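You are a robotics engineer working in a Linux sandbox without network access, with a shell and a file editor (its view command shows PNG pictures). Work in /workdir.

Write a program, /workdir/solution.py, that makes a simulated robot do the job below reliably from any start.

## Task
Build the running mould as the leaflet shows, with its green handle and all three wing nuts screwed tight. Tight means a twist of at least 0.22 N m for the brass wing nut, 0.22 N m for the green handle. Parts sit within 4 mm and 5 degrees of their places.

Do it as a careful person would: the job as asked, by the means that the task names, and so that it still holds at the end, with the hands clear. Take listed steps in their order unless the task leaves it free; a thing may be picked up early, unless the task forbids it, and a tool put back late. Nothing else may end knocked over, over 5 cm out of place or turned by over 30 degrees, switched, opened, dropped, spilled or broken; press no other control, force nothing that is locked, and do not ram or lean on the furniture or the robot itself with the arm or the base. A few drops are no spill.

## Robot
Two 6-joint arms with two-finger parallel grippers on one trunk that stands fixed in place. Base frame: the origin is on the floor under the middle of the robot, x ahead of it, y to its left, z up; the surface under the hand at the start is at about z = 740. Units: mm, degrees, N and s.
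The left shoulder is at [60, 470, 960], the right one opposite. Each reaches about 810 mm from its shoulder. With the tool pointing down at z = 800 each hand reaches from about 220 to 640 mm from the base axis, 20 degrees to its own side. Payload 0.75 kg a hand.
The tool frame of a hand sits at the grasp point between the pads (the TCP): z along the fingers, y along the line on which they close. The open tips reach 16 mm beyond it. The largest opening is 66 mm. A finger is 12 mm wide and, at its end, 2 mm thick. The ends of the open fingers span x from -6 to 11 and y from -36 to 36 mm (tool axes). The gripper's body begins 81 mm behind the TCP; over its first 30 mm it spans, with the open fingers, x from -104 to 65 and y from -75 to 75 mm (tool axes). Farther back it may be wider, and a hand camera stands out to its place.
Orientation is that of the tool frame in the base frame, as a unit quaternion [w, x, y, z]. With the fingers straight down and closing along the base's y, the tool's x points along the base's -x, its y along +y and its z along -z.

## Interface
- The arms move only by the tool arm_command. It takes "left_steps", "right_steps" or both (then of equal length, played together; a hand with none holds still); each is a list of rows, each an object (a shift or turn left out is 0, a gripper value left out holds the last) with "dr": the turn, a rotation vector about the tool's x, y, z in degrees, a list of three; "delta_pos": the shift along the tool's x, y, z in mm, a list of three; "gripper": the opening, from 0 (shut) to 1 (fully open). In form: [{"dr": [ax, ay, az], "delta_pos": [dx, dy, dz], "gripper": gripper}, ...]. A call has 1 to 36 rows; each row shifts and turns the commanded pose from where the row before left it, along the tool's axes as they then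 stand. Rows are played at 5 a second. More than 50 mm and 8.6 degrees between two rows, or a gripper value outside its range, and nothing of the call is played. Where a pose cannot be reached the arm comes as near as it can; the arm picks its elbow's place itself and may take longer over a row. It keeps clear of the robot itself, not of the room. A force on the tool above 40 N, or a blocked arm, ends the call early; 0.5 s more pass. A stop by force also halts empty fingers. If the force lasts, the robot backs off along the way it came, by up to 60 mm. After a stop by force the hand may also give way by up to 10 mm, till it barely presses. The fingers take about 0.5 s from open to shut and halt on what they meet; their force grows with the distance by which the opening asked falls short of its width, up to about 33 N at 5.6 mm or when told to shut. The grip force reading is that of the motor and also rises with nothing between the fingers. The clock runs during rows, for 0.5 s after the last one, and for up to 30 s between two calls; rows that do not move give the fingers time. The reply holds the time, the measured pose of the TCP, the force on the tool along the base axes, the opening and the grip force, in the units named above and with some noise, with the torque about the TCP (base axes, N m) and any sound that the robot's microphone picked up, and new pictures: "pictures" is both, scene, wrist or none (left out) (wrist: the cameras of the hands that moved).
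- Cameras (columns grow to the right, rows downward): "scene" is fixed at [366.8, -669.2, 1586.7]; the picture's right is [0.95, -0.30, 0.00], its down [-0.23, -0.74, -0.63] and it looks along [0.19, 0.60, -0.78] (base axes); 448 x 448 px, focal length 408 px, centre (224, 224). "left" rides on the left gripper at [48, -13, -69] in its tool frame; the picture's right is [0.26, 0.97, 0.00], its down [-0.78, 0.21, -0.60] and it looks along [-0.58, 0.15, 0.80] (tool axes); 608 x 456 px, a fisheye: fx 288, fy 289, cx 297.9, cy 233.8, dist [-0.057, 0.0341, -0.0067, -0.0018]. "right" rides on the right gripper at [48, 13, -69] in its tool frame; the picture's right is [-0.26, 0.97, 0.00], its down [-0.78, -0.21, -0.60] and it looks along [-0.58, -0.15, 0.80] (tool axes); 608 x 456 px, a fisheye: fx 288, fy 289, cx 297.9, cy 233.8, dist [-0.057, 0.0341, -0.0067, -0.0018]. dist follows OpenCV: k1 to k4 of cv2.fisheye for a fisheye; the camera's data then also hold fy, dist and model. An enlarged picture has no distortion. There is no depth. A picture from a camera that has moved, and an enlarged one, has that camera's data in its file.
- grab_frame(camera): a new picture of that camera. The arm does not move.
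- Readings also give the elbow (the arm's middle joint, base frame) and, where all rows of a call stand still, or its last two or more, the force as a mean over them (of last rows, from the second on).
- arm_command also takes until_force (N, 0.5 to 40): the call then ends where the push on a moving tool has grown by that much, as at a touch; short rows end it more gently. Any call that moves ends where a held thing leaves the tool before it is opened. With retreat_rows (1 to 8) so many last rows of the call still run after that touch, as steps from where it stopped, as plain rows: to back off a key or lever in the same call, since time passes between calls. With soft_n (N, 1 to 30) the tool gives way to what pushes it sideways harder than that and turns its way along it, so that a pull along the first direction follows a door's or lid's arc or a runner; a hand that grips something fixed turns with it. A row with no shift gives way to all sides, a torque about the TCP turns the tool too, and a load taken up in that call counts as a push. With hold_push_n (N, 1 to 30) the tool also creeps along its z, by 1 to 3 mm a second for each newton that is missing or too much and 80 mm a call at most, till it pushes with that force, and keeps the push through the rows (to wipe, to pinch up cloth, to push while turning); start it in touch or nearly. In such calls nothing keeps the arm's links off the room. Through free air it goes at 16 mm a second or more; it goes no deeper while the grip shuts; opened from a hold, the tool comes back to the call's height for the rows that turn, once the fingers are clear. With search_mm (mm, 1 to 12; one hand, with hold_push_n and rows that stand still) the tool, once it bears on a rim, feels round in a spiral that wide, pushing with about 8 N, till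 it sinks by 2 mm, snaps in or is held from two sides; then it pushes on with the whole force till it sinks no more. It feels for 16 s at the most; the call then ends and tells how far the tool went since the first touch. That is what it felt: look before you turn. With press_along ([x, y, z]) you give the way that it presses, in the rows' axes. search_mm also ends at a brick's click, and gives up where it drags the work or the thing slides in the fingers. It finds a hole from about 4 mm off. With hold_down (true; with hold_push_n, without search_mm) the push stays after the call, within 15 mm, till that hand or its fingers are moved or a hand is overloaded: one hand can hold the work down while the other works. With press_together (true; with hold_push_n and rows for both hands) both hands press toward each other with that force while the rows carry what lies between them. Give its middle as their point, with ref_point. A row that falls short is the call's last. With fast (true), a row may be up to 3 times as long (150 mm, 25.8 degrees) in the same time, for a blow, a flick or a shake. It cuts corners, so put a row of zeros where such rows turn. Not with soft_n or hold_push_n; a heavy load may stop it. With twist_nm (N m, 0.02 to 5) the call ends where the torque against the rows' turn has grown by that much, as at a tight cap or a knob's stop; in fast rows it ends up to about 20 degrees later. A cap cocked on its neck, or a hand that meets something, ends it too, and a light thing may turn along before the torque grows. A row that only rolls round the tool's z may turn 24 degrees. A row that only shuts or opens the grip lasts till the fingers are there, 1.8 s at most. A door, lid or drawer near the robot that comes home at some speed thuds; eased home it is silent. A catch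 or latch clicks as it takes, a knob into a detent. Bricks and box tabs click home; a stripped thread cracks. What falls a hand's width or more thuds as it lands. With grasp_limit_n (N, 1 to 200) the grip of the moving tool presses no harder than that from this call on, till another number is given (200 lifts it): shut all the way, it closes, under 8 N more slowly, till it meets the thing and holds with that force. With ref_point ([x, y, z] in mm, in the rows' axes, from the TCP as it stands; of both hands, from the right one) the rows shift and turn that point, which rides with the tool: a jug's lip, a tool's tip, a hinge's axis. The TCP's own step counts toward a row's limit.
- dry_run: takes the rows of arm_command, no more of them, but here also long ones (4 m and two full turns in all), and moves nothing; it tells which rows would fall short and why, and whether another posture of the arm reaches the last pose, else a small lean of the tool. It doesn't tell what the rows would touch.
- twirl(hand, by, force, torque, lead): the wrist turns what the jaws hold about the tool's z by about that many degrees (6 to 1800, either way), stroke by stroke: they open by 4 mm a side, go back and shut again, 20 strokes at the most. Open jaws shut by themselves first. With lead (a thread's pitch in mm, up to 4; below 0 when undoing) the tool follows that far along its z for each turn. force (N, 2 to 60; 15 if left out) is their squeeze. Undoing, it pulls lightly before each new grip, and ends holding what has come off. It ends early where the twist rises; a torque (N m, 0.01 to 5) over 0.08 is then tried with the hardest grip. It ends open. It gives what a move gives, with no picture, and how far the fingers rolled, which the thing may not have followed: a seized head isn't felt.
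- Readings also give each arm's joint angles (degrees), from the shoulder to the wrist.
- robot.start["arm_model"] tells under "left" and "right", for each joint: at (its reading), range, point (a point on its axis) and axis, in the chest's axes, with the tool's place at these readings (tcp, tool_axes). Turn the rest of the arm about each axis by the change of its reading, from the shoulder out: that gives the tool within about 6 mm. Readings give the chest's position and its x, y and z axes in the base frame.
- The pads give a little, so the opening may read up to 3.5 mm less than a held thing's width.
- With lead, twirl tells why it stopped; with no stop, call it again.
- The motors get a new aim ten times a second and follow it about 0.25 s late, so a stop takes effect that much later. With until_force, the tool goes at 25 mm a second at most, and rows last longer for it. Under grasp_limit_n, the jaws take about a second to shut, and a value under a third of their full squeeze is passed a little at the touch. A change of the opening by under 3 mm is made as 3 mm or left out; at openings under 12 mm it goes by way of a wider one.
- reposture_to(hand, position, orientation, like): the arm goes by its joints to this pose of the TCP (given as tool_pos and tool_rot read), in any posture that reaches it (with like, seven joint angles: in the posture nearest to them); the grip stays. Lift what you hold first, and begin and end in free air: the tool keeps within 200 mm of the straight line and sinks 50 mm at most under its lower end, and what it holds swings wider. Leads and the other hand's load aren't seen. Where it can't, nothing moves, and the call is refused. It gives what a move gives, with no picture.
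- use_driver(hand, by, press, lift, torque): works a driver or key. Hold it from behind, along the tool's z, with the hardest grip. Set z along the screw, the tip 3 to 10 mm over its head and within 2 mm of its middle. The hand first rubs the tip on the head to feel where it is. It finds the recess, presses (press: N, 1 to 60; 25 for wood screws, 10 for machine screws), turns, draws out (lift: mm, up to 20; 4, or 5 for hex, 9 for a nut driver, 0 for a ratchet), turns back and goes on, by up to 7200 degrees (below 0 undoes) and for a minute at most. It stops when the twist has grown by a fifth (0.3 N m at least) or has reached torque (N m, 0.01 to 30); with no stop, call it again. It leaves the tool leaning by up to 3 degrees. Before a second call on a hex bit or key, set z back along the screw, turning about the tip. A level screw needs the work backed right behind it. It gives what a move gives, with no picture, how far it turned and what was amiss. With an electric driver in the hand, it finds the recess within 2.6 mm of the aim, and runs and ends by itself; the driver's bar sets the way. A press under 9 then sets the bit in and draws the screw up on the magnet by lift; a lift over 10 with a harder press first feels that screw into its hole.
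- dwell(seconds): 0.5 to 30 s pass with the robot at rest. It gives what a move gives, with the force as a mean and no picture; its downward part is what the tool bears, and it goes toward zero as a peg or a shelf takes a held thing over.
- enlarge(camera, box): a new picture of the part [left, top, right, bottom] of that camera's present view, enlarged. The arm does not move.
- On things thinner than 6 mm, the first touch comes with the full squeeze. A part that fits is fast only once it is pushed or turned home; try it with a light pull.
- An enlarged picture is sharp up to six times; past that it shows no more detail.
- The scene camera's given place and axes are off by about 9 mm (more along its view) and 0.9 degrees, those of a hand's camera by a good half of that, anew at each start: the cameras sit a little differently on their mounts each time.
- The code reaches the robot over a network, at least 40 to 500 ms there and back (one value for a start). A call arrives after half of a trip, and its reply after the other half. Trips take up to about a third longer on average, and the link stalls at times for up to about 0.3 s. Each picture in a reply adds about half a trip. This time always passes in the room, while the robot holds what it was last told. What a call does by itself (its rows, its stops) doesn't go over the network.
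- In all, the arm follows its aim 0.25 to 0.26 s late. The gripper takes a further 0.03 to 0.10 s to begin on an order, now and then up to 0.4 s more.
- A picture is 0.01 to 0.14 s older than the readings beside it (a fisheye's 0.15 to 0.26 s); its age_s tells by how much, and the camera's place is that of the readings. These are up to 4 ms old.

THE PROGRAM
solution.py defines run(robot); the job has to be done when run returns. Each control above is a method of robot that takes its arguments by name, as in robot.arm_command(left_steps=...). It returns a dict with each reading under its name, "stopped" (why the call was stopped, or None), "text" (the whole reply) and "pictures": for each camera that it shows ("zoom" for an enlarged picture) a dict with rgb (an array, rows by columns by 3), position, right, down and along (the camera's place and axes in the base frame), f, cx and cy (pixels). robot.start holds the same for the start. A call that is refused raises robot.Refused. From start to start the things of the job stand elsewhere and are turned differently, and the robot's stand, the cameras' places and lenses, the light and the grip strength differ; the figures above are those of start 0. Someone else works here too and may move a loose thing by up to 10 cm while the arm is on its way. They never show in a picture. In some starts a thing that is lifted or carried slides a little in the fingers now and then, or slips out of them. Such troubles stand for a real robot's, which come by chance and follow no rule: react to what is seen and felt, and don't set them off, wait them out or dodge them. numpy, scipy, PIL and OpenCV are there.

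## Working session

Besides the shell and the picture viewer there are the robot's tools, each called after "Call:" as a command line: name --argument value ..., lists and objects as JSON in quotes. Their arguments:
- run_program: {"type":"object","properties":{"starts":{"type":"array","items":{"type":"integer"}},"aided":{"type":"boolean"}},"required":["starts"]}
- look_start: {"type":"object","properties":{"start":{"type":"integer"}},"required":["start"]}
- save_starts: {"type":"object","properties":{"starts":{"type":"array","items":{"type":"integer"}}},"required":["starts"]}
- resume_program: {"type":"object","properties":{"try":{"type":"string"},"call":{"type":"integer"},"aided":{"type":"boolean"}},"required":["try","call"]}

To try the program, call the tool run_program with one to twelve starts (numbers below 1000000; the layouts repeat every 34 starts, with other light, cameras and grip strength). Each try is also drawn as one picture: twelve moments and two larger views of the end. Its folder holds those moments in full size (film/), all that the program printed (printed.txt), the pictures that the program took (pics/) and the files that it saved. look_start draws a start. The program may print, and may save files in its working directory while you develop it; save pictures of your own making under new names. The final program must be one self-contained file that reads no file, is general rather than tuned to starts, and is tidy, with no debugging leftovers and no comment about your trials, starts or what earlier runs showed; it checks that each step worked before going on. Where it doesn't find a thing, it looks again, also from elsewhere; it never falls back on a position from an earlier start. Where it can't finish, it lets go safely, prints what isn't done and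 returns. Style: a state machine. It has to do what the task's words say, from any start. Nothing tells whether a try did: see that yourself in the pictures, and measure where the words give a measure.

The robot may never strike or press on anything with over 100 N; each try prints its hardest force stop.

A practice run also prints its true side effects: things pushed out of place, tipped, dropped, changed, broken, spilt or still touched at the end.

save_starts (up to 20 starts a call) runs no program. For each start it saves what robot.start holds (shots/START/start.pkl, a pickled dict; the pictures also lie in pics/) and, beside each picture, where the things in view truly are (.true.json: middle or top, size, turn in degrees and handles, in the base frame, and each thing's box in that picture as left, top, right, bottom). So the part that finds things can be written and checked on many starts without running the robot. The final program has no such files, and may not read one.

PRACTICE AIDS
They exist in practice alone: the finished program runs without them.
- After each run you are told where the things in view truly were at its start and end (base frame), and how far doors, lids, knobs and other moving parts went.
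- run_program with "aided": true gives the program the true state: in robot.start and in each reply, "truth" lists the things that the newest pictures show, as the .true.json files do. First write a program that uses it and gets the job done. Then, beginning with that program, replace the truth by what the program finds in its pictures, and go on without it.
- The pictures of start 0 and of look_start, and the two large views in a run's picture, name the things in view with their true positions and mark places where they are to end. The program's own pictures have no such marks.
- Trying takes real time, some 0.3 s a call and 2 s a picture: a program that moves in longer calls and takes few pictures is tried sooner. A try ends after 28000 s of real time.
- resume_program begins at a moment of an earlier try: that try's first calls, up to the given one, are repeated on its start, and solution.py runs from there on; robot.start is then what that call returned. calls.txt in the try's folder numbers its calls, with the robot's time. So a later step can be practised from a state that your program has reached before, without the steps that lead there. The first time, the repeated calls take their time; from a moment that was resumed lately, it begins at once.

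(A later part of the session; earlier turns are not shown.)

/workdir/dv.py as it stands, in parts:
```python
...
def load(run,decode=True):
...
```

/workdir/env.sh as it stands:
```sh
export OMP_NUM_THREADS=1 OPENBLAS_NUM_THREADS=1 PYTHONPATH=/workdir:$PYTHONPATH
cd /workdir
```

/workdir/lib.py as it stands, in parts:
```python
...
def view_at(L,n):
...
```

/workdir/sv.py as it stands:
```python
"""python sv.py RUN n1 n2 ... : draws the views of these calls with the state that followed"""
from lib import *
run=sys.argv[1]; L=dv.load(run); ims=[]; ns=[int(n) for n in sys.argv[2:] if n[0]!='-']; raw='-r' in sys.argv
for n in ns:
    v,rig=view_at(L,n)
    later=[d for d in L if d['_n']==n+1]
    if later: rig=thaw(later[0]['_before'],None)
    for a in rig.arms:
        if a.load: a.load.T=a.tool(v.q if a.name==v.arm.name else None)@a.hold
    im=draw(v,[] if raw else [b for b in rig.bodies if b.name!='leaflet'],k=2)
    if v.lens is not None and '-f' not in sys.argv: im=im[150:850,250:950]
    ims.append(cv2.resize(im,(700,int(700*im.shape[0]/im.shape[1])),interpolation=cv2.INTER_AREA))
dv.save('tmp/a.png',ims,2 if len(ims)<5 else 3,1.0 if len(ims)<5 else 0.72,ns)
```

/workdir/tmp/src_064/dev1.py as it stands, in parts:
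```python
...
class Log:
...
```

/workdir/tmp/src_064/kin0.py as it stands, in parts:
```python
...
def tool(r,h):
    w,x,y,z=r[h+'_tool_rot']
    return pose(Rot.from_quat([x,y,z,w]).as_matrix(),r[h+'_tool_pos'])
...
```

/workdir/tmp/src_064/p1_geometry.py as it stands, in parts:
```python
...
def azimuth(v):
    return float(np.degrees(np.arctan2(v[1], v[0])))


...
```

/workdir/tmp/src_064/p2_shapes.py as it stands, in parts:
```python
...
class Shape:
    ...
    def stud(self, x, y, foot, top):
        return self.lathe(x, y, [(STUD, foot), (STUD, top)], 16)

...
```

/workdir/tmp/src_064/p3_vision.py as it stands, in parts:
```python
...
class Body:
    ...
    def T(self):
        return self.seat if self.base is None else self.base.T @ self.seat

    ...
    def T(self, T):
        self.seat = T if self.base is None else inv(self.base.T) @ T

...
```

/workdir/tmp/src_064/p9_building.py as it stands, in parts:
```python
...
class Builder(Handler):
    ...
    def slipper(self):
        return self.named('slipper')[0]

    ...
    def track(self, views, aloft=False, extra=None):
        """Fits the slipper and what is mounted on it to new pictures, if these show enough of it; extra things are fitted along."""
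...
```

```bash
. /workdir/env.sh; cd /workdir; cat > t_r.py <<'E'
from lib import *
L=dv.load('064_start72')
def tr(rig,*a): print('   ',*[f'{x:.2f}' if isinstance(x,float) else x for x in a])
import lib; lib.trace=tr
for n in (1448,1476,1502,1529):
    v,rig=view_at(L,n); rig.robot=Log.__new__(Log)
    t=[t for d in L if d['_n']==n for t in d['truth'] if 'slipper' in t['name']]
    print(n,t and (t[0]['centre'],t[0]['yaw']),rig.slipper.centre,azimuth(rig.slipper.T[:3,0]), [a.tool()[:3,3] for a in rig.arms], rig.stud('stock'))
    for k in range(3):
        rig.track([v]); print(rig.slipper.centre,azimuth(rig.slipper.T[:3,0]))
E
timeout 500 python t_r.py; python sv.py 064_start72 1529
```

```text
1448 ([398.0, 84.0, 791.0], 37.0) [399.83  86.   791.22] 38.852387039441496 [array([314.65, 195.82, 856.34]), array([420.92,  45.45, 822.76])] [311.55 194.65 842.7 ]
    track 0.60 823 [-0.1   1.05  0.   -1.74] stock yaw 0.27
[399.57  87.16 791.4 ] 37.11135677590066
    track 0.78 825 [ 0.2  -0.54 -0.18 -0.44] stock yaw 0.27
[399.92  86.53 791.22] 36.66952432711937
    track 0.78 824 [-0.    0.   -0.18 -0.  ] stock yaw 0.27
[399.92  86.53 791.22] 36.66836093390855
1476 ([398.0, 84.0, 791.0], 34.0) [399.88  86.61 791.29] 36.63393015678737 [array([316.96, 198.39, 857.11]), array([426.07,  50.25, 826.82])] [315.94 198.55 842.7 ]
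    track 0.66 817 [-0.49 -0.88 -0.21 -2.16] stock yaw 0.27
[399.51  85.49 791.19] 34.470804108179294
    track 0.73 832 [ 0.1   0.28 -0.16 -0.2 ] stock yaw 0.27
[399.55  86.03 791.24] 34.26699461883088
    track 0.78 839 [ 0.    0.04 -0.16  0.02] stock yaw 0.27
[399.57  86.06 791.24] 34.28864826017441
1502 ([397.0, 83.0, 791.0], 31.0) [399.62  86.38 791.31] 34.264457500908115 [array([324.02, 203.  , 856.85]), array([425.42,  48.6 , 826.88])] [320.3  201.75 842.7 ]
    track 0.62 813 [-0.78 -1.01 -0.18 -2.43] stock yaw 0.27
[398.8   85.07 791.22] 31.838354937573474
    track 0.74 830 [ 0.16  0.04 -0.08 -0.55] stock yaw 0.27
[398.97  85.45 791.32] 31.291507070000332
    track 0.76 829 [-0.01  0.11 -0.04 -0.08] stock yaw 0.27
[398.96  85.57 791.36] 31.20973698690632
1529 ([396.0, 83.0, 791.0], 28.0) [398.94  85.73 791.44] 31.301205058114153 [array([327.12, 204.08, 857.45]), array([422.74,  47.39, 827.02])] [325.7  205.03 842.7 ]
    track 0.60 760 [-0.96 -0.81 -0.1  -2.68] stock yaw 0.27
[398.04  84.69 791.3 ] 28.622686004979975
    track 0.70 770 [ 0.14  0.2  -0.06 -0.22] stock yaw 0.27
[398.15  85.16 791.34] 28.4005949173103
    track 0.70 769 [ 0.    0.01 -0.05 -0.01] stock yaw 0.27
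[398.15  85.17 791.35] 28.395236561206506
```

```bash
. /workdir/env.sh; cd /workdir; ls; wc -l src/p*.py
```

```text
__pycache__
armfit.py
ba_free.py
design.py
dimfit.py
dims.py
dv.py
e1.py
e2.py
e3.py
e4.py
ed.py
env.sh
final.py
fresh.sh
frozen
gt.py
jb.py
jd.py
jfit.py
jid.py
lib.py
mk.py
mk2.py
mont.py
pics
plot.py
rdet.sh
recal.py
runs
shots
solution.py
src
start0
sv.py
t1.py
t2.py
t_a.py
t_b.py
t_c.py
t_cl.py
t_drift.py
t_e.py
t_f.py
t_g.py
t_h.py
t_h1.py
t_h2.py
t_h3.py
t_h4.py
t_h5.py
t_h6.py
t_j.py
t_k.py
t_m.py
t_m2.py
t_n.py
t_n2.py
t_n3.py
t_n4.py
t_p.py
t_r.py
t_r2.py
t_r3.py
t_r4.py
t_roll.py
t_roll2.py
t_s.py
t_sl.py
t_so.py
t_tr.py
t_u.py
t_w.py
t_x.py
t_y.py
t_y2.py
t_y3.py
tall.sh
tdet.py
tg.py
tmp
top.py
topv.py
tr.sh
tsim.py
tw.sh
   119 src/p1_geometry.py
   186 src/p2_shapes.py
   204 src/p3_vision.py
   292 src/p4_arms.py
   231 src/p5_motion.py
   249 src/p6_finding.py
   524 src/p7_planning.py
   339 src/p8_handling.py
   476 src/p9_building.py
   251 src/p9z_job.py
  2871 total
```

```bash
. /workdir/env.sh; cd /workdir; cat src/p9_*.py
```

```text
# ---------------------------------------------------------------- building the mould

FEELERS = np.vstack([np.zeros((2, 3)), circle(0.9, 5)[[0, 2, 4, 1, 3]], circle(1.7, 5)[[1, 3, 0, 2, 4]], circle(2.5, 4)[[1, 3, 0, 2]]])
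SWINGS = (0, 0, 1, -1, 0, 2, -2, 1, -1, 0, 3, -3, 0, 0, 0, 0)
TIPPED = 4.0
RIDGE = np.mgrid[-9:10:18, 60:151:10, 73:74].reshape(3, -1).T
Gate = collections.namedtuple('Gate', 'height points lean', defaults=[np.zeros(3)])


def gates(state, flipped):
    """The heights above its seat at which these points of a part may catch, and the way to lean it past."""
    far = (-89 if flipped else 89) * X
    return {State.STOCK: [Gate(61, [[0, 0, 18]]), Gate(21.5, [[0, 25, 18]])],
            State.TEMPLATE: [Gate(32.7, [[0, 132, 70]]), Gate(14, [[0, 20, 56]], -X), Gate(8.9, [[0, 0, 70]])],
            State.LOW_BRACE: [Gate(30.7, [far]), Gate(19, [-far])], State.HIGH_BRACE: [Gate(19, [far, -far])]}[state]


def feelers(gate, pivot):
    """Small moves with which a part feels its way past a gate; it swings about the pivot once that sits on a stud."""
    points = np.array(gate.points)
    if pivot is None:
        return [shifted(turned(np.eye(4), rz(0.4 * swing), points.mean(0)), off) for off, swing in zip(FEELERS, SWINGS)]
    return [shifted(turned(np.eye(4), rz(np.degrees(swing / norm((points[0] - pivot)[:2]))), pivot), (1 + index % 3) * gate.lean)
            for index, swing in enumerate(SWINGS[:12])]


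class Builder(Handler):
    """Puts the parts on the slipper's studs."""

    @property
    def slipper(self):
        return self.named('slipper')[0]

    def stud(self, name):
        return apply(levelled(self.named(STUDS[name].part)[0].T, BENCH), STUDS[name].top)

    def seats(self, state):
        """Where the part of a step belongs, as the mould now stands."""
        part, stud, nominal = PLACES[state]
        if part == 'template':
            return levelled(self.named('stock')[0].T, BENCH)[None]
        if part == 'brace':
            return brace_seats(self.stud(stud), self.stud('stock'), BENCH + nominal[0, 2, 3])
        if part in SCREWS:
            return seats(self.stud(stud)[:2], BENCH + nominal[0, 2, 3], ANY_WAY)
        return levelled(self.slipper.T, BENCH) @ nominal

    def mount(self, body, T):
        body.T = T
        body.mount(self.slipper)

    def track(self, views, aloft=False, extra=None):
        """Fits the slipper and what is mounted on it to new pictures, if these show enough of it; extra things are fitted along."""
        slipper, before, extra = self.slipper, levelled(self.slipper.T, BENCH), extra or {}
        riders = {body: body.seat for body in self.bodies if body.base is slipper}
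        loose = {body: slack([0.4, 0.4, 0.2], [0.2, 0.2, 1], pivot=body.T[:3, 3] - body.centre) for body in riders}
        loose[slipper] = slack([4, 4, 4], [2, 2, 3]) if aloft else slack([4, 4, 0.3], [0.2, 0.2, 3])
        origins = {thing: thing.seat for thing in extra}

        def reset(T, seats):
            slipper.T = T
            for thing, seat in seats.items():
                thing.seat = seat

        def attempt(T):
            reset(T, riders | origins)
            scores = fit(views, loose | extra, self.others(*loose, *extra))
            scores = np.array([scores[body] for body in loose])
            return scores.prod(1).sum() / (scores[:, 1].sum() + 5), scores[:, 1].sum()

        score, count = attempt(before)
        if count < 40:
            trace(self, 'track: too little', count)
            return reset(before, riders)
        if score < 0.6:
            pivot = views[0].arm.tool(views[0].q)[:3, 3]
            starts = [shifted(turned(before, rz(yaw), pivot), by) for yaw in (0, -4, 4) for by in [0, *circle(5, 5)]]
            starts += [turned(before, rz(yaw), pivot) for yaw in range(-8, -41, -5)]
            score, count = attempt(max(starts, key=lambda T: attempt(T)[0] + 0.03 * (T is starts[0])))
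        if score < SEEN:
            reset(before, riders | origins)
            raise Lost(slipper, 'is not where it was')
        swinging = [body for body in self.named('stock') + self.named('template') if body in riders]
        braced = all(brace in riders for brace in self.named('brace'))
        if swinging and not braced and max(view.sees(apply(swinging[-1].T, RIDGE), self.bodies).mean() for view in views) > 0.4:
            riders.update({body: seats(CENTRE_STUD, 0, [np.clip(azimuth(swinging[-1].seat[:3, 0]), -2, 2)])[0] for body in swinging})
        trace(self, 'track', score, int(count), difference(slipper.T, before)[[0, 1, 2, 5]], *[f'stock yaw {azimuth(s[:3, 0]):.2f}' for b, s in riders.items() if b.name == 'stock'], *[difference(t.T, s) for t, s in origins.items()])
        reset(slipper.T, riders)

    def watch(self, arm):
        """Looks where the load and the mould are. An observing camera is aligned with the arm's own by what both of them see."""
        views = self.glance(arm)
        if len(views) == 1:
            self.track(views)
        else:
            self.track(views, extra={arm.load: grip_slack(arm), views[1]: slack(0.7, 0.15)})
            arm.carry(arm.load, inv(arm.tool()) @ arm.load.T)
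        return views

    def observe(self, arm, seat):
        """Has the other hand watch from the side, as the load hides the mould from its own hand's camera."""
        way = arm.postures(np.array([shifted(seat, rise * Z) @ inv(arm.hold) for rise in (0, 40)]))
        other, target = self.other(arm), arm.load.at(shifted(seat, 20 * Z))
        cost, goal = self.vantage(other, target, (190, 240, 300), (22, 35, 48), shunned=way[np.isfinite(way).all(1)], blind=seat[:3, 0])
        if np.isfinite(cost):
            self.go(other, goal)
            self.play(other, [other.aim] * 2)
            arm.observed = True
        trace(self, 'observer', cost, apply(inv(target.T), other.camera()[:3, 3]) - target.shape.centre)

    def height(self, body, T, points):
        """How far the highest of these points of a body lies above its place at T."""
        return (apply(body.T, points) - apply(T, points))[:, 2].max()

    def feed(self, arm, goal, points, floor, step=2.5):
        """Lowers the load in short steps till these points of it are down to floor above their goal.

        It ends early where the load stands on something or tips in the fingers. Returns the height that is left.
        """
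        stalls, left, hold = 0, self.height(arm.load, goal(), points), arm.hold
        while left > floor and stalls < 2 and gap(hold, arm.hold)[1] < TIPPED:
            down = 3.5 if stalls else np.clip((left - floor) / 1.5, 2.5, step)
            self.follow(arm, [self.posture(arm, shifted(goal(), (left - down) * Z) @ inv(arm.hold))], 0.1)
            self.watch(arm)
            before, left = left, self.height(arm.load, goal(), points)
            stalls = stalls + 1 if before - left < 1 else 0
            trace(self, 'feed', *(apply(inv(goal()) @ arm.load.T, points) - points).round(1), f'tip {gap(hold, arm.hold)[1]:.1f}')
        return left

    def lower(self, arm, state, way):
        """Lets the load down over its studs, this way round.

        The template starts aside and leans a little till it is nearly home, so that its plate misses the stock.
        """
        body, passes, met = arm.load, gates(state, way), np.zeros((0, 3))
        first, plate = passes[0].height, state is State.TEMPLATE

        def home():
            return self.seats(state)[way]

        def seat(aside=0.0):
            return home() @ turned(pose(None, aside * X), ry(-2.0 * plate), 70 * Z)

        def above(height, aside=0.0):
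            return shifted(seat(aside), height * Z) @ inv(arm.hold)

        self.reach(arm, home() @ pose(None, OVERHEAD[body.name]) @ inv(arm.hold))
        self.watch(arm)
        if state is not State.STOCK:
            self.observe(arm, home())
            self.watch(arm)
        if plate:
            self.line(arm, above(OVERHEAD[body.name][2], 4))
            self.feed(arm, lambda: seat(4), passes[0].points, first + 14, 10)
        self.place(arm, above(first + 8), speed=30)
        self.watch(arm)
        for gate in passes:
            moves, met = feelers(gate, met[0] if len(met) else None), np.vstack([met, gate.points])
            self.feed(arm, lambda: seat() @ moves[0], met, gate.height + 5, 5)
            for move in moves:
                if self.feed(arm, lambda: seat() @ move, met, gate.height - 4) < gate.height - 3:
                    break
                self.line(arm, above(gate.height + 3), 20)
                self.watch(arm)
            else:
                raise Setback(f'the {body.name} does not go over its studs')
        if all(self.feed(arm, lambda: home() @ move, met, -3, 4) > 3.5 for move in moves[:6]):
            raise Setback(f'the {body.name} does not go home')
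        self.let_go(arm)
        self.mount(body, home())
        self.watch(arm)

    def overview(self, count):
        """So many pictures of the whole mould from different sides."""
        views = self.look_round(self.slipper.at(self.slipper.T @ pose(None, 50 * Y + 20 * Z)), count, 250)
        self.track(views)
        return views

    @property
    def skew(self):
        """By how many degrees the stock was last seen to stand askew in the slipper."""
        return azimuth(self.named('stock')[0].seat[:3, 0])


# ---------------------------------------------------------------- screwing

PITCH, ROLL, WIDE, PULL, HOLD = 1.25, 160.0, 56.0, 7.0, 16.0
SEATED, BITING, FIRM, TIGHT = 0.07, 0.28, 0.42, 0.6
SQUARE, STOCK_FOOT, BESIDE, WALK = 0.3, 155.0, 45.0, 3.0
Twist = collections.namedtuple('Twist', 'push short behind idle depths opening sweep strokes hard')
TWISTS = dict(nut=Twist(3, -9, 80, 39, [2] * 6, 22, 110, 1, 18), handle=Twist(12, 0.7, 0, 0, [0, 7.5, 0, 7.5, 0], 0, 140, 5, 9))


def askew(hold):
    """Whether a screw has tipped in the fingers; across them it would go on tipping."""
    return np.degrees(norm(hold[:2, 2] * [1, 1.5])) > TIPPED


def tight(twists):
    """Whether these readings of the wrist show a tight screw; they hold its friction and are noisy."""
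    return max(twists) > TIGHT or max(map(min, twists, twists[1:])) > FIRM


def spent(twists, twist):
    """Whether it would gain nothing to twist on."""
    return twists[-1] > TIGHT or sum(reading > BITING for reading in twists) >= twist.hard


class Screwer(Builder):
    """Turns the handle and the wing nuts on; the other hand holds the mould down for the last twist."""

    def upright(self, arm, point, roll):
        """A pose for the load upright at a point, with the wrist rolled about so far clockwise."""
        outward = (point - arm.shoulder) * [1, 1, 0]
        T = frame(-Z, np.cross(Z, outward), point) @ pose(rz(roll)) @ arm.hold
        return pose(levelled(T, 0)[:3, :3], point)

    def roll(self, arm, by, rate=100.0, **options):
        """Turns only the wrist, clockwise by so many degrees, at so many a second."""
        count = max(int(np.ceil(abs(by) / rate * 5)), 1)
        aims = [arm.aim + np.eye(6)[5] * arm.side * by * share for share in np.linspace(0, 1, count + 1)[1:]]
        self.play(arm, aims + aims[-1:], **options)

    def on_stud(self, body, stud):
        return pose(levelled(body.T, 0)[:3, :3], [*self.stud(stud)[:2], body.T[2, 3]])

    def holds(self, arm, stud):
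        """Pulls lightly at the load; tells whether the stud comes along with it."""
        start = arm.tool()
        self.line(arm, shifted(start, PULL * Z), 20)
        self.track(self.glance(arm), True)
        apart = arm.load.T[2, 3] - apply(self.named(STUDS[stud].part)[0].T, STUDS[stud].top)[2]
        trace(self, 'pull', apart, arm.tool()[2, 3] - start[2, 3], self.slipper.T[2, 3] - BENCH, rvec(self.slipper.T)[:2])
        self.line(arm, start, 15)
        self.watch(arm)
        return apart < 0.5

    def present(self, state, body):
        """Holds a screw above its stud; returns the arm.

        If it has tipped in the fingers, it is gripped anew, where possible after standing it on the mould beside the stud.
        """
        stud = PLACES[state].stud
        for _ in range(6):
            arm = self.bring(body, self.seats(state)).arm
            if not askew(arm.hold):
                self.reach(arm, self.upright(arm, self.stud(stud) + 25 * Z, -ROLL) @ inv(arm.hold))
                self.watch(arm)
            if not askew(arm.hold):
                return arm
            arm.grasp.final = False
            along = unit((self.stud('high' if stud == 'stock' else 'stock') - self.stud(stud)) * [1, 1, 0])
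            beside = self.upright(arm, self.seats(state)[0, :3, 3] + BESIDE * along, -ROLL / 2)
            if strain(arm, beside @ inv(arm.hold)) + upright_strain(arm, beside[None, :3, 3] + 30 * Z)[0] < 12:
                self.put(arm, beside)
        raise Lost(body, 'does not stay upright in the fingers')

    def start_thread(self, state, body):
        """Sets a screw on its stud, turns it till its thread has taken, and opens the fingers."""
        stud, foot, arm = PLACES[state].stud, np.zeros((1, 3)), None

        def at(height, roll, off=0):
            return self.upright(arm, self.stud(stud) + off + height * Z, roll)

        def winding(height, first, last, off):
            return [self.posture(arm, at(height, roll, off) @ inv(arm.hold)) for roll in np.linspace(first, last, 17)[1:]]

        def takes(rest, path):
            try:
                arm.push = TWISTS[body.name].push
                self.follow(arm, path, relax=False)
                self.lean(arm, 0)
                self.watch(arm)
                trace(self, 'thread', rest, self.height(body, at(0, ROLL), foot), arm.q[5], arm.width)
                return self.height(body, at(0, ROLL), foot) < min(rest - 0.7, -2.1) or self.holds(arm, stud)
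            except Setback as setback:
                if arm.side * arm.q[5] < 60 - ROLL or not arm.load:
                    raise
                arm.load = None
                raise Lost(body, f'was left on its stud: {setback}') from setback

        for off in FEELERS[:8]:
            if arm is None or askew(arm.hold):
                arm = self.present(state, body)
            self.place(arm, at(5, -ROLL, off) @ inv(arm.hold), 1.0, 30)
            self.watch(arm)
            rest = self.feed(arm, lambda: at(0, -ROLL, off), foot, -4)
            if rest < 0.1 and norm((body.T[:3, 3] - self.stud(stud))[:2]) < 2:
                if takes(rest, winding(rest - 3.5, -ROLL, ROLL, off)):
                    self.grip(arm, WIDE)
                    arm.load = None
                    return self.mount(body, self.on_stud(body, stud))
                self.follow(arm, winding(1, ROLL, -ROLL, off))
            self.line(arm, shifted(arm.tool(), (7 - rest) * Z), 20)
            self.watch(arm)
        raise Setback(f'the thread of the {body.name} does not take')

    def sight(self, arm, body, stud):
        """Sees how far a screw on its stud has turned and sunk. Where the mould seems to stand off it, the screw is believed."""
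        views, known = self.watch(arm), self.others(body)
        starts = [self.on_stud(body, stud) @ pose(rz(yaw)) for yaw in range(0, 180, 20 if body.name == 'nut' else 180)]
        score = best_fit(views, body, known, starts, slack([0.5, 0.5, 1.5], [0.5, 0.5, 15]))
        if score < 0.55:
            twin = body.at(body.T)
            wider = best_fit(views, twin, known, [shifted(T, by) for T in starts for by in circle(2.5, 5)], slack([2, 2, 1.5], [0.5, 0.5, 15]))
            off = (twin.T[:3, 3] - self.stud(stud)) * [1, 1, 0]
            trace(self, 'wider', score, wider, off)
            if wider > max(score + 0.1, SEEN) and norm(off) < 5:
                self.slipper.T = shifted(self.slipper.T, off)
                score, body.T = wider, twin.T
        trace(self, 'sight', body.name, score, 'height', body.T[2, 3] - self.stud(stud)[2], 'yaw', azimuth(body.seat[:3, 0]))
        if score < SEEN:
            body.mount(None)
            raise Lost(body, 'is not on its stud')
        self.mount(body, self.on_stud(body, stud))

    def stances(self, arm, body, stud, behind, sweep):
        """Tool poses round a screw with the fingers so far behind its wings, from which the wrist can sweep on."""
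        T = self.on_stud(body, stud)
        tools = np.array([T @ pose(rz(behind + yaw)) @ GRASPS[body.name][0].T for yaw in range(0, 360, 180 if body.name == 'nut' else 15)])
        rolls = arm.side * arm.postures(tools)[:, 5]
        return [tools[i] for i in np.argsort(rolls) if -ROLL - 6 < rolls[i] < ROLL + 6 - sweep]

    def hover(self, arm, T):
        """Brings the open fingers above a tool pose at a screw."""
        self.ready(arm, WIDE)
        self.reach(arm, shifted(T, RISE * Z))

    def straddle(self, arm, body, stud, T):
        """Stands the open fingers round a screw in this pose, corrected by a look at the screw."""
        stance = inv(body.T) @ T

        def tool():
            options = [body.T @ pose(rz(yaw)) @ stance for yaw in (0, 180)]
            return min(options, key=lambda option: gap(option, T)[1])

        if arm.tool()[2, 3] > T[2, 3] + 15:
            self.sight(arm, body, stud)
            self.line(arm, tool(), 35)
        else:
            self.roll(arm, arm.side * (self.posture(arm, T)[5] - arm.q[5]))
        self.sight(arm, body, stud)
        if self.settle(arm, tool(), 0.9, 4) > 4:
            raise Setback(f'the fingers do not get round the {body.name}')

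    def clasp(self, body, stud, liking):
        """Grips a screw on its stud in the stance that is most to this liking; returns the arm."""
        arm = min(self.arms, key=lambda arm: upright_strain(arm, body.centre[None] + 15 * Z)[0] + ramp(norm(arm.tool()[:3, 3] - body.centre), 50, 100))
        stances = self.stances(arm, body, stud, 0, 0)
        if not stances:
            raise Lost(self.slipper, 'is out of reach')
        T = max(stances, key=liking) if liking else stances[0]
        if arm.adrift or gap(arm.tool(), T)[0] > 10:
            self.hover(arm, T)
        self.straddle(arm, body, stud, T)
        self.grip(arm, 0)
        return arm

    def release(self, arm, body, start, idle=0.0):
        """Lets go of a screw that has turned with the wrist from this angle on, but for an idle way."""
        rolled = arm.side * (arm.q[5] - start) - idle
        trace(self, 'stroke', start, rolled, arm.twist, arm.width)
        self.mount(body, shifted(body.T @ pose(rz(-rolled)), -rolled / 360 * PITCH * Z))
        if arm.push:
            self.lean(arm, 0)
        self.grip(arm, WIDE)

    def run_down(self, body, stud, seat):
        """Turns a nut down till it meets its seat at this height, the handle till just short of it.

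        The hand bears down meanwhile, so that the thread does not lift the mould.
        """
        floor = seat + TWISTS[body.name].short
        for _ in range(14):
            if body.T[2, 3] < floor + 0.15:
                return
            arm, stopped = self.clasp(body, stud, None), False
            self.lean(arm, TWISTS[body.name].push)
            start, height = arm.q[5], body.T[2, 3]
            try:
                self.roll(arm, np.clip((height - floor) / PITCH * 360, 0, ROLL - arm.side * start), 45 if height < seat + 2.3 else 100, twist_nm=SEATED)
            except Stopped as stop:
                stopped = True
                if 'torque' not in str(stop):
                    raise
            self.release(arm, body, start)
            if stopped:
                self.back_off(arm)
                self.sight(arm, body, stud)
                if body.T[2, 3] < seat + 1.2:
                    return
        raise Setback(f'the {body.name} does not come down on its seat')

    def square(self, handle):
        """Shifts the mould by its loose handle, so that the stock swings square on its far foot; the braces need that."""
        arm = self.clasp(handle, 'centre', lambda T: -T[:3, 0] @ self.slipper.T[:3, 1])
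        for _ in range(5):
            self.watch(arm)
            if abs(self.skew) < SQUARE:
                break
            self.line(arm, shifted(arm.tool(), -np.radians(self.skew) * STOCK_FOOT * self.slipper.T[:3, 0]), 15)
        self.grip(arm, WIDE)

    def prop(self, state, worker, postures):
        """The cost and the pose with which the other hand best holds the mould, clear of the worker's postures."""
        arm, tools, best = self.other(worker), levelled(self.slipper.T, BENCH) @ props(state), (np.inf, None)
        for cost, T in sorted(zip(strain(arm, tools, True), tools), key=lambda option: option[0]):
            for back in (0, RISE):
                above = backed(shifted(T, 12 * Z), back, True)
                q, hand = arm.postures(above), [arm.hand(above, 0)]
                free = room(arm, q, hand, self.bodies) if cost < best[0] and np.isfinite(q).all() else 0
                apart = min(arm_gap(arm, q, hand, worker, posture) for posture in postures) if free > 4 else 0
                cost += ramp(free, 11, 4) + ramp(apart, 40, 15) if apart > 15 else np.inf
            best = min(best, (cost, T), key=lambda option: option[0])
        return best

    def hold_down(self, arm, T):
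        self.grip(arm, 0)
        self.go(arm, self.posture(arm, backed(shifted(T, 12 * Z), RISE, True)))
        self.press(arm, T, HOLD)

    def team(self, state, body):
        """The cost, the arm and the pose for the last twist of a screw, and the pose in which the other hand holds the mould."""
        twist, stud, options = TWISTS[body.name], PLACES[state].stud, []
        for arm in self.arms:
            for T in self.stances(arm, body, stud, twist.behind, twist.sweep)[::1 if body.name == 'nut' else 4]:
                deepest = shifted(T, -max(twist.depths) * Z)
                swept = arm.postures(np.array([deepest @ pose(rz(roll)) for roll in np.linspace(0, twist.sweep, 4)] + [shifted(T, RISE * Z)]))
                cost = upright_strain(arm, T[None, :3, 3])[0]
                if np.isfinite(swept).all() and all(cost + 0.5 < option[0] for option in options):
                    holding, prop = self.prop(state, arm, swept)
                    options.append((cost + holding, arm, T, prop))
        return min(options, key=lambda option: option[0], default=(np.inf, None, None, None))

    def wrench(self, state, body, depth, undo=False):
        """Twists a screw on, or slackens it, while the mould is held; returns the wrist's readings.

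        The handle is turned in the grip, till the fingers slip at the most; a nut by the sides of its wings.
        """
        twist, stud, (cost, arm, T, prop) = TWISTS[body.name], PLACES[state].stud, self.team(state, body)
        if not np.isfinite(cost):
            raise Setback('no hand can hold the mould')
        T, twists = shifted(T, -depth * Z) @ pose(rz(twist.sweep * undo)), [0.0, 0.0]
        self.hover(arm, T)
        self.hold_down(self.other(arm), prop)
        for _ in range(2 if undo else twist.strokes):
            self.straddle(arm, body, stud, T)
            self.grip(arm, twist.opening)
            self.lean(arm, twist.push / 2 * (not twist.opening))
            start, place = arm.q[5], arm.tool()[:2, 3]
            while not spent(twists, twist) and abs(arm.q[5] - start) < twist.sweep - 8 and norm(arm.tool()[:2, 3] - place) < WALK:
                if not self.other(arm).push:
                    self.lean(self.other(arm), HOLD)
                self.roll(arm, -20 if undo else 4 if arm.twist > BITING else 10, 25)
                twists.append(arm.twist)
                trace(self, 'twist', arm.side * (arm.q[5] - start), arm.twist, arm.width)
            trace(self, 'walked', arm.tool()[:2, 3] - place)
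            self.release(arm, body, start, twist.idle)
            if spent(twists, twist) or tight(twists):
                break
        self.sight(arm, body, stud)
        self.back_off(arm)
        self.back_off(self.other(arm))
        return twists

    def tighten(self, state, body):
        """Twists till a screw is well tight, or has long withstood all that slipping fingers can give at several depths."""
        twist, twists = TWISTS[body.name], []
        for depth in twist.depths:
            twists += self.wrench(state, body, depth)
            if tight(twists):
                return
        if sum(reading > BITING for reading in twists) < 2 * twist.hard:
            raise Setback(f'the {body.name} does not get tight')
```

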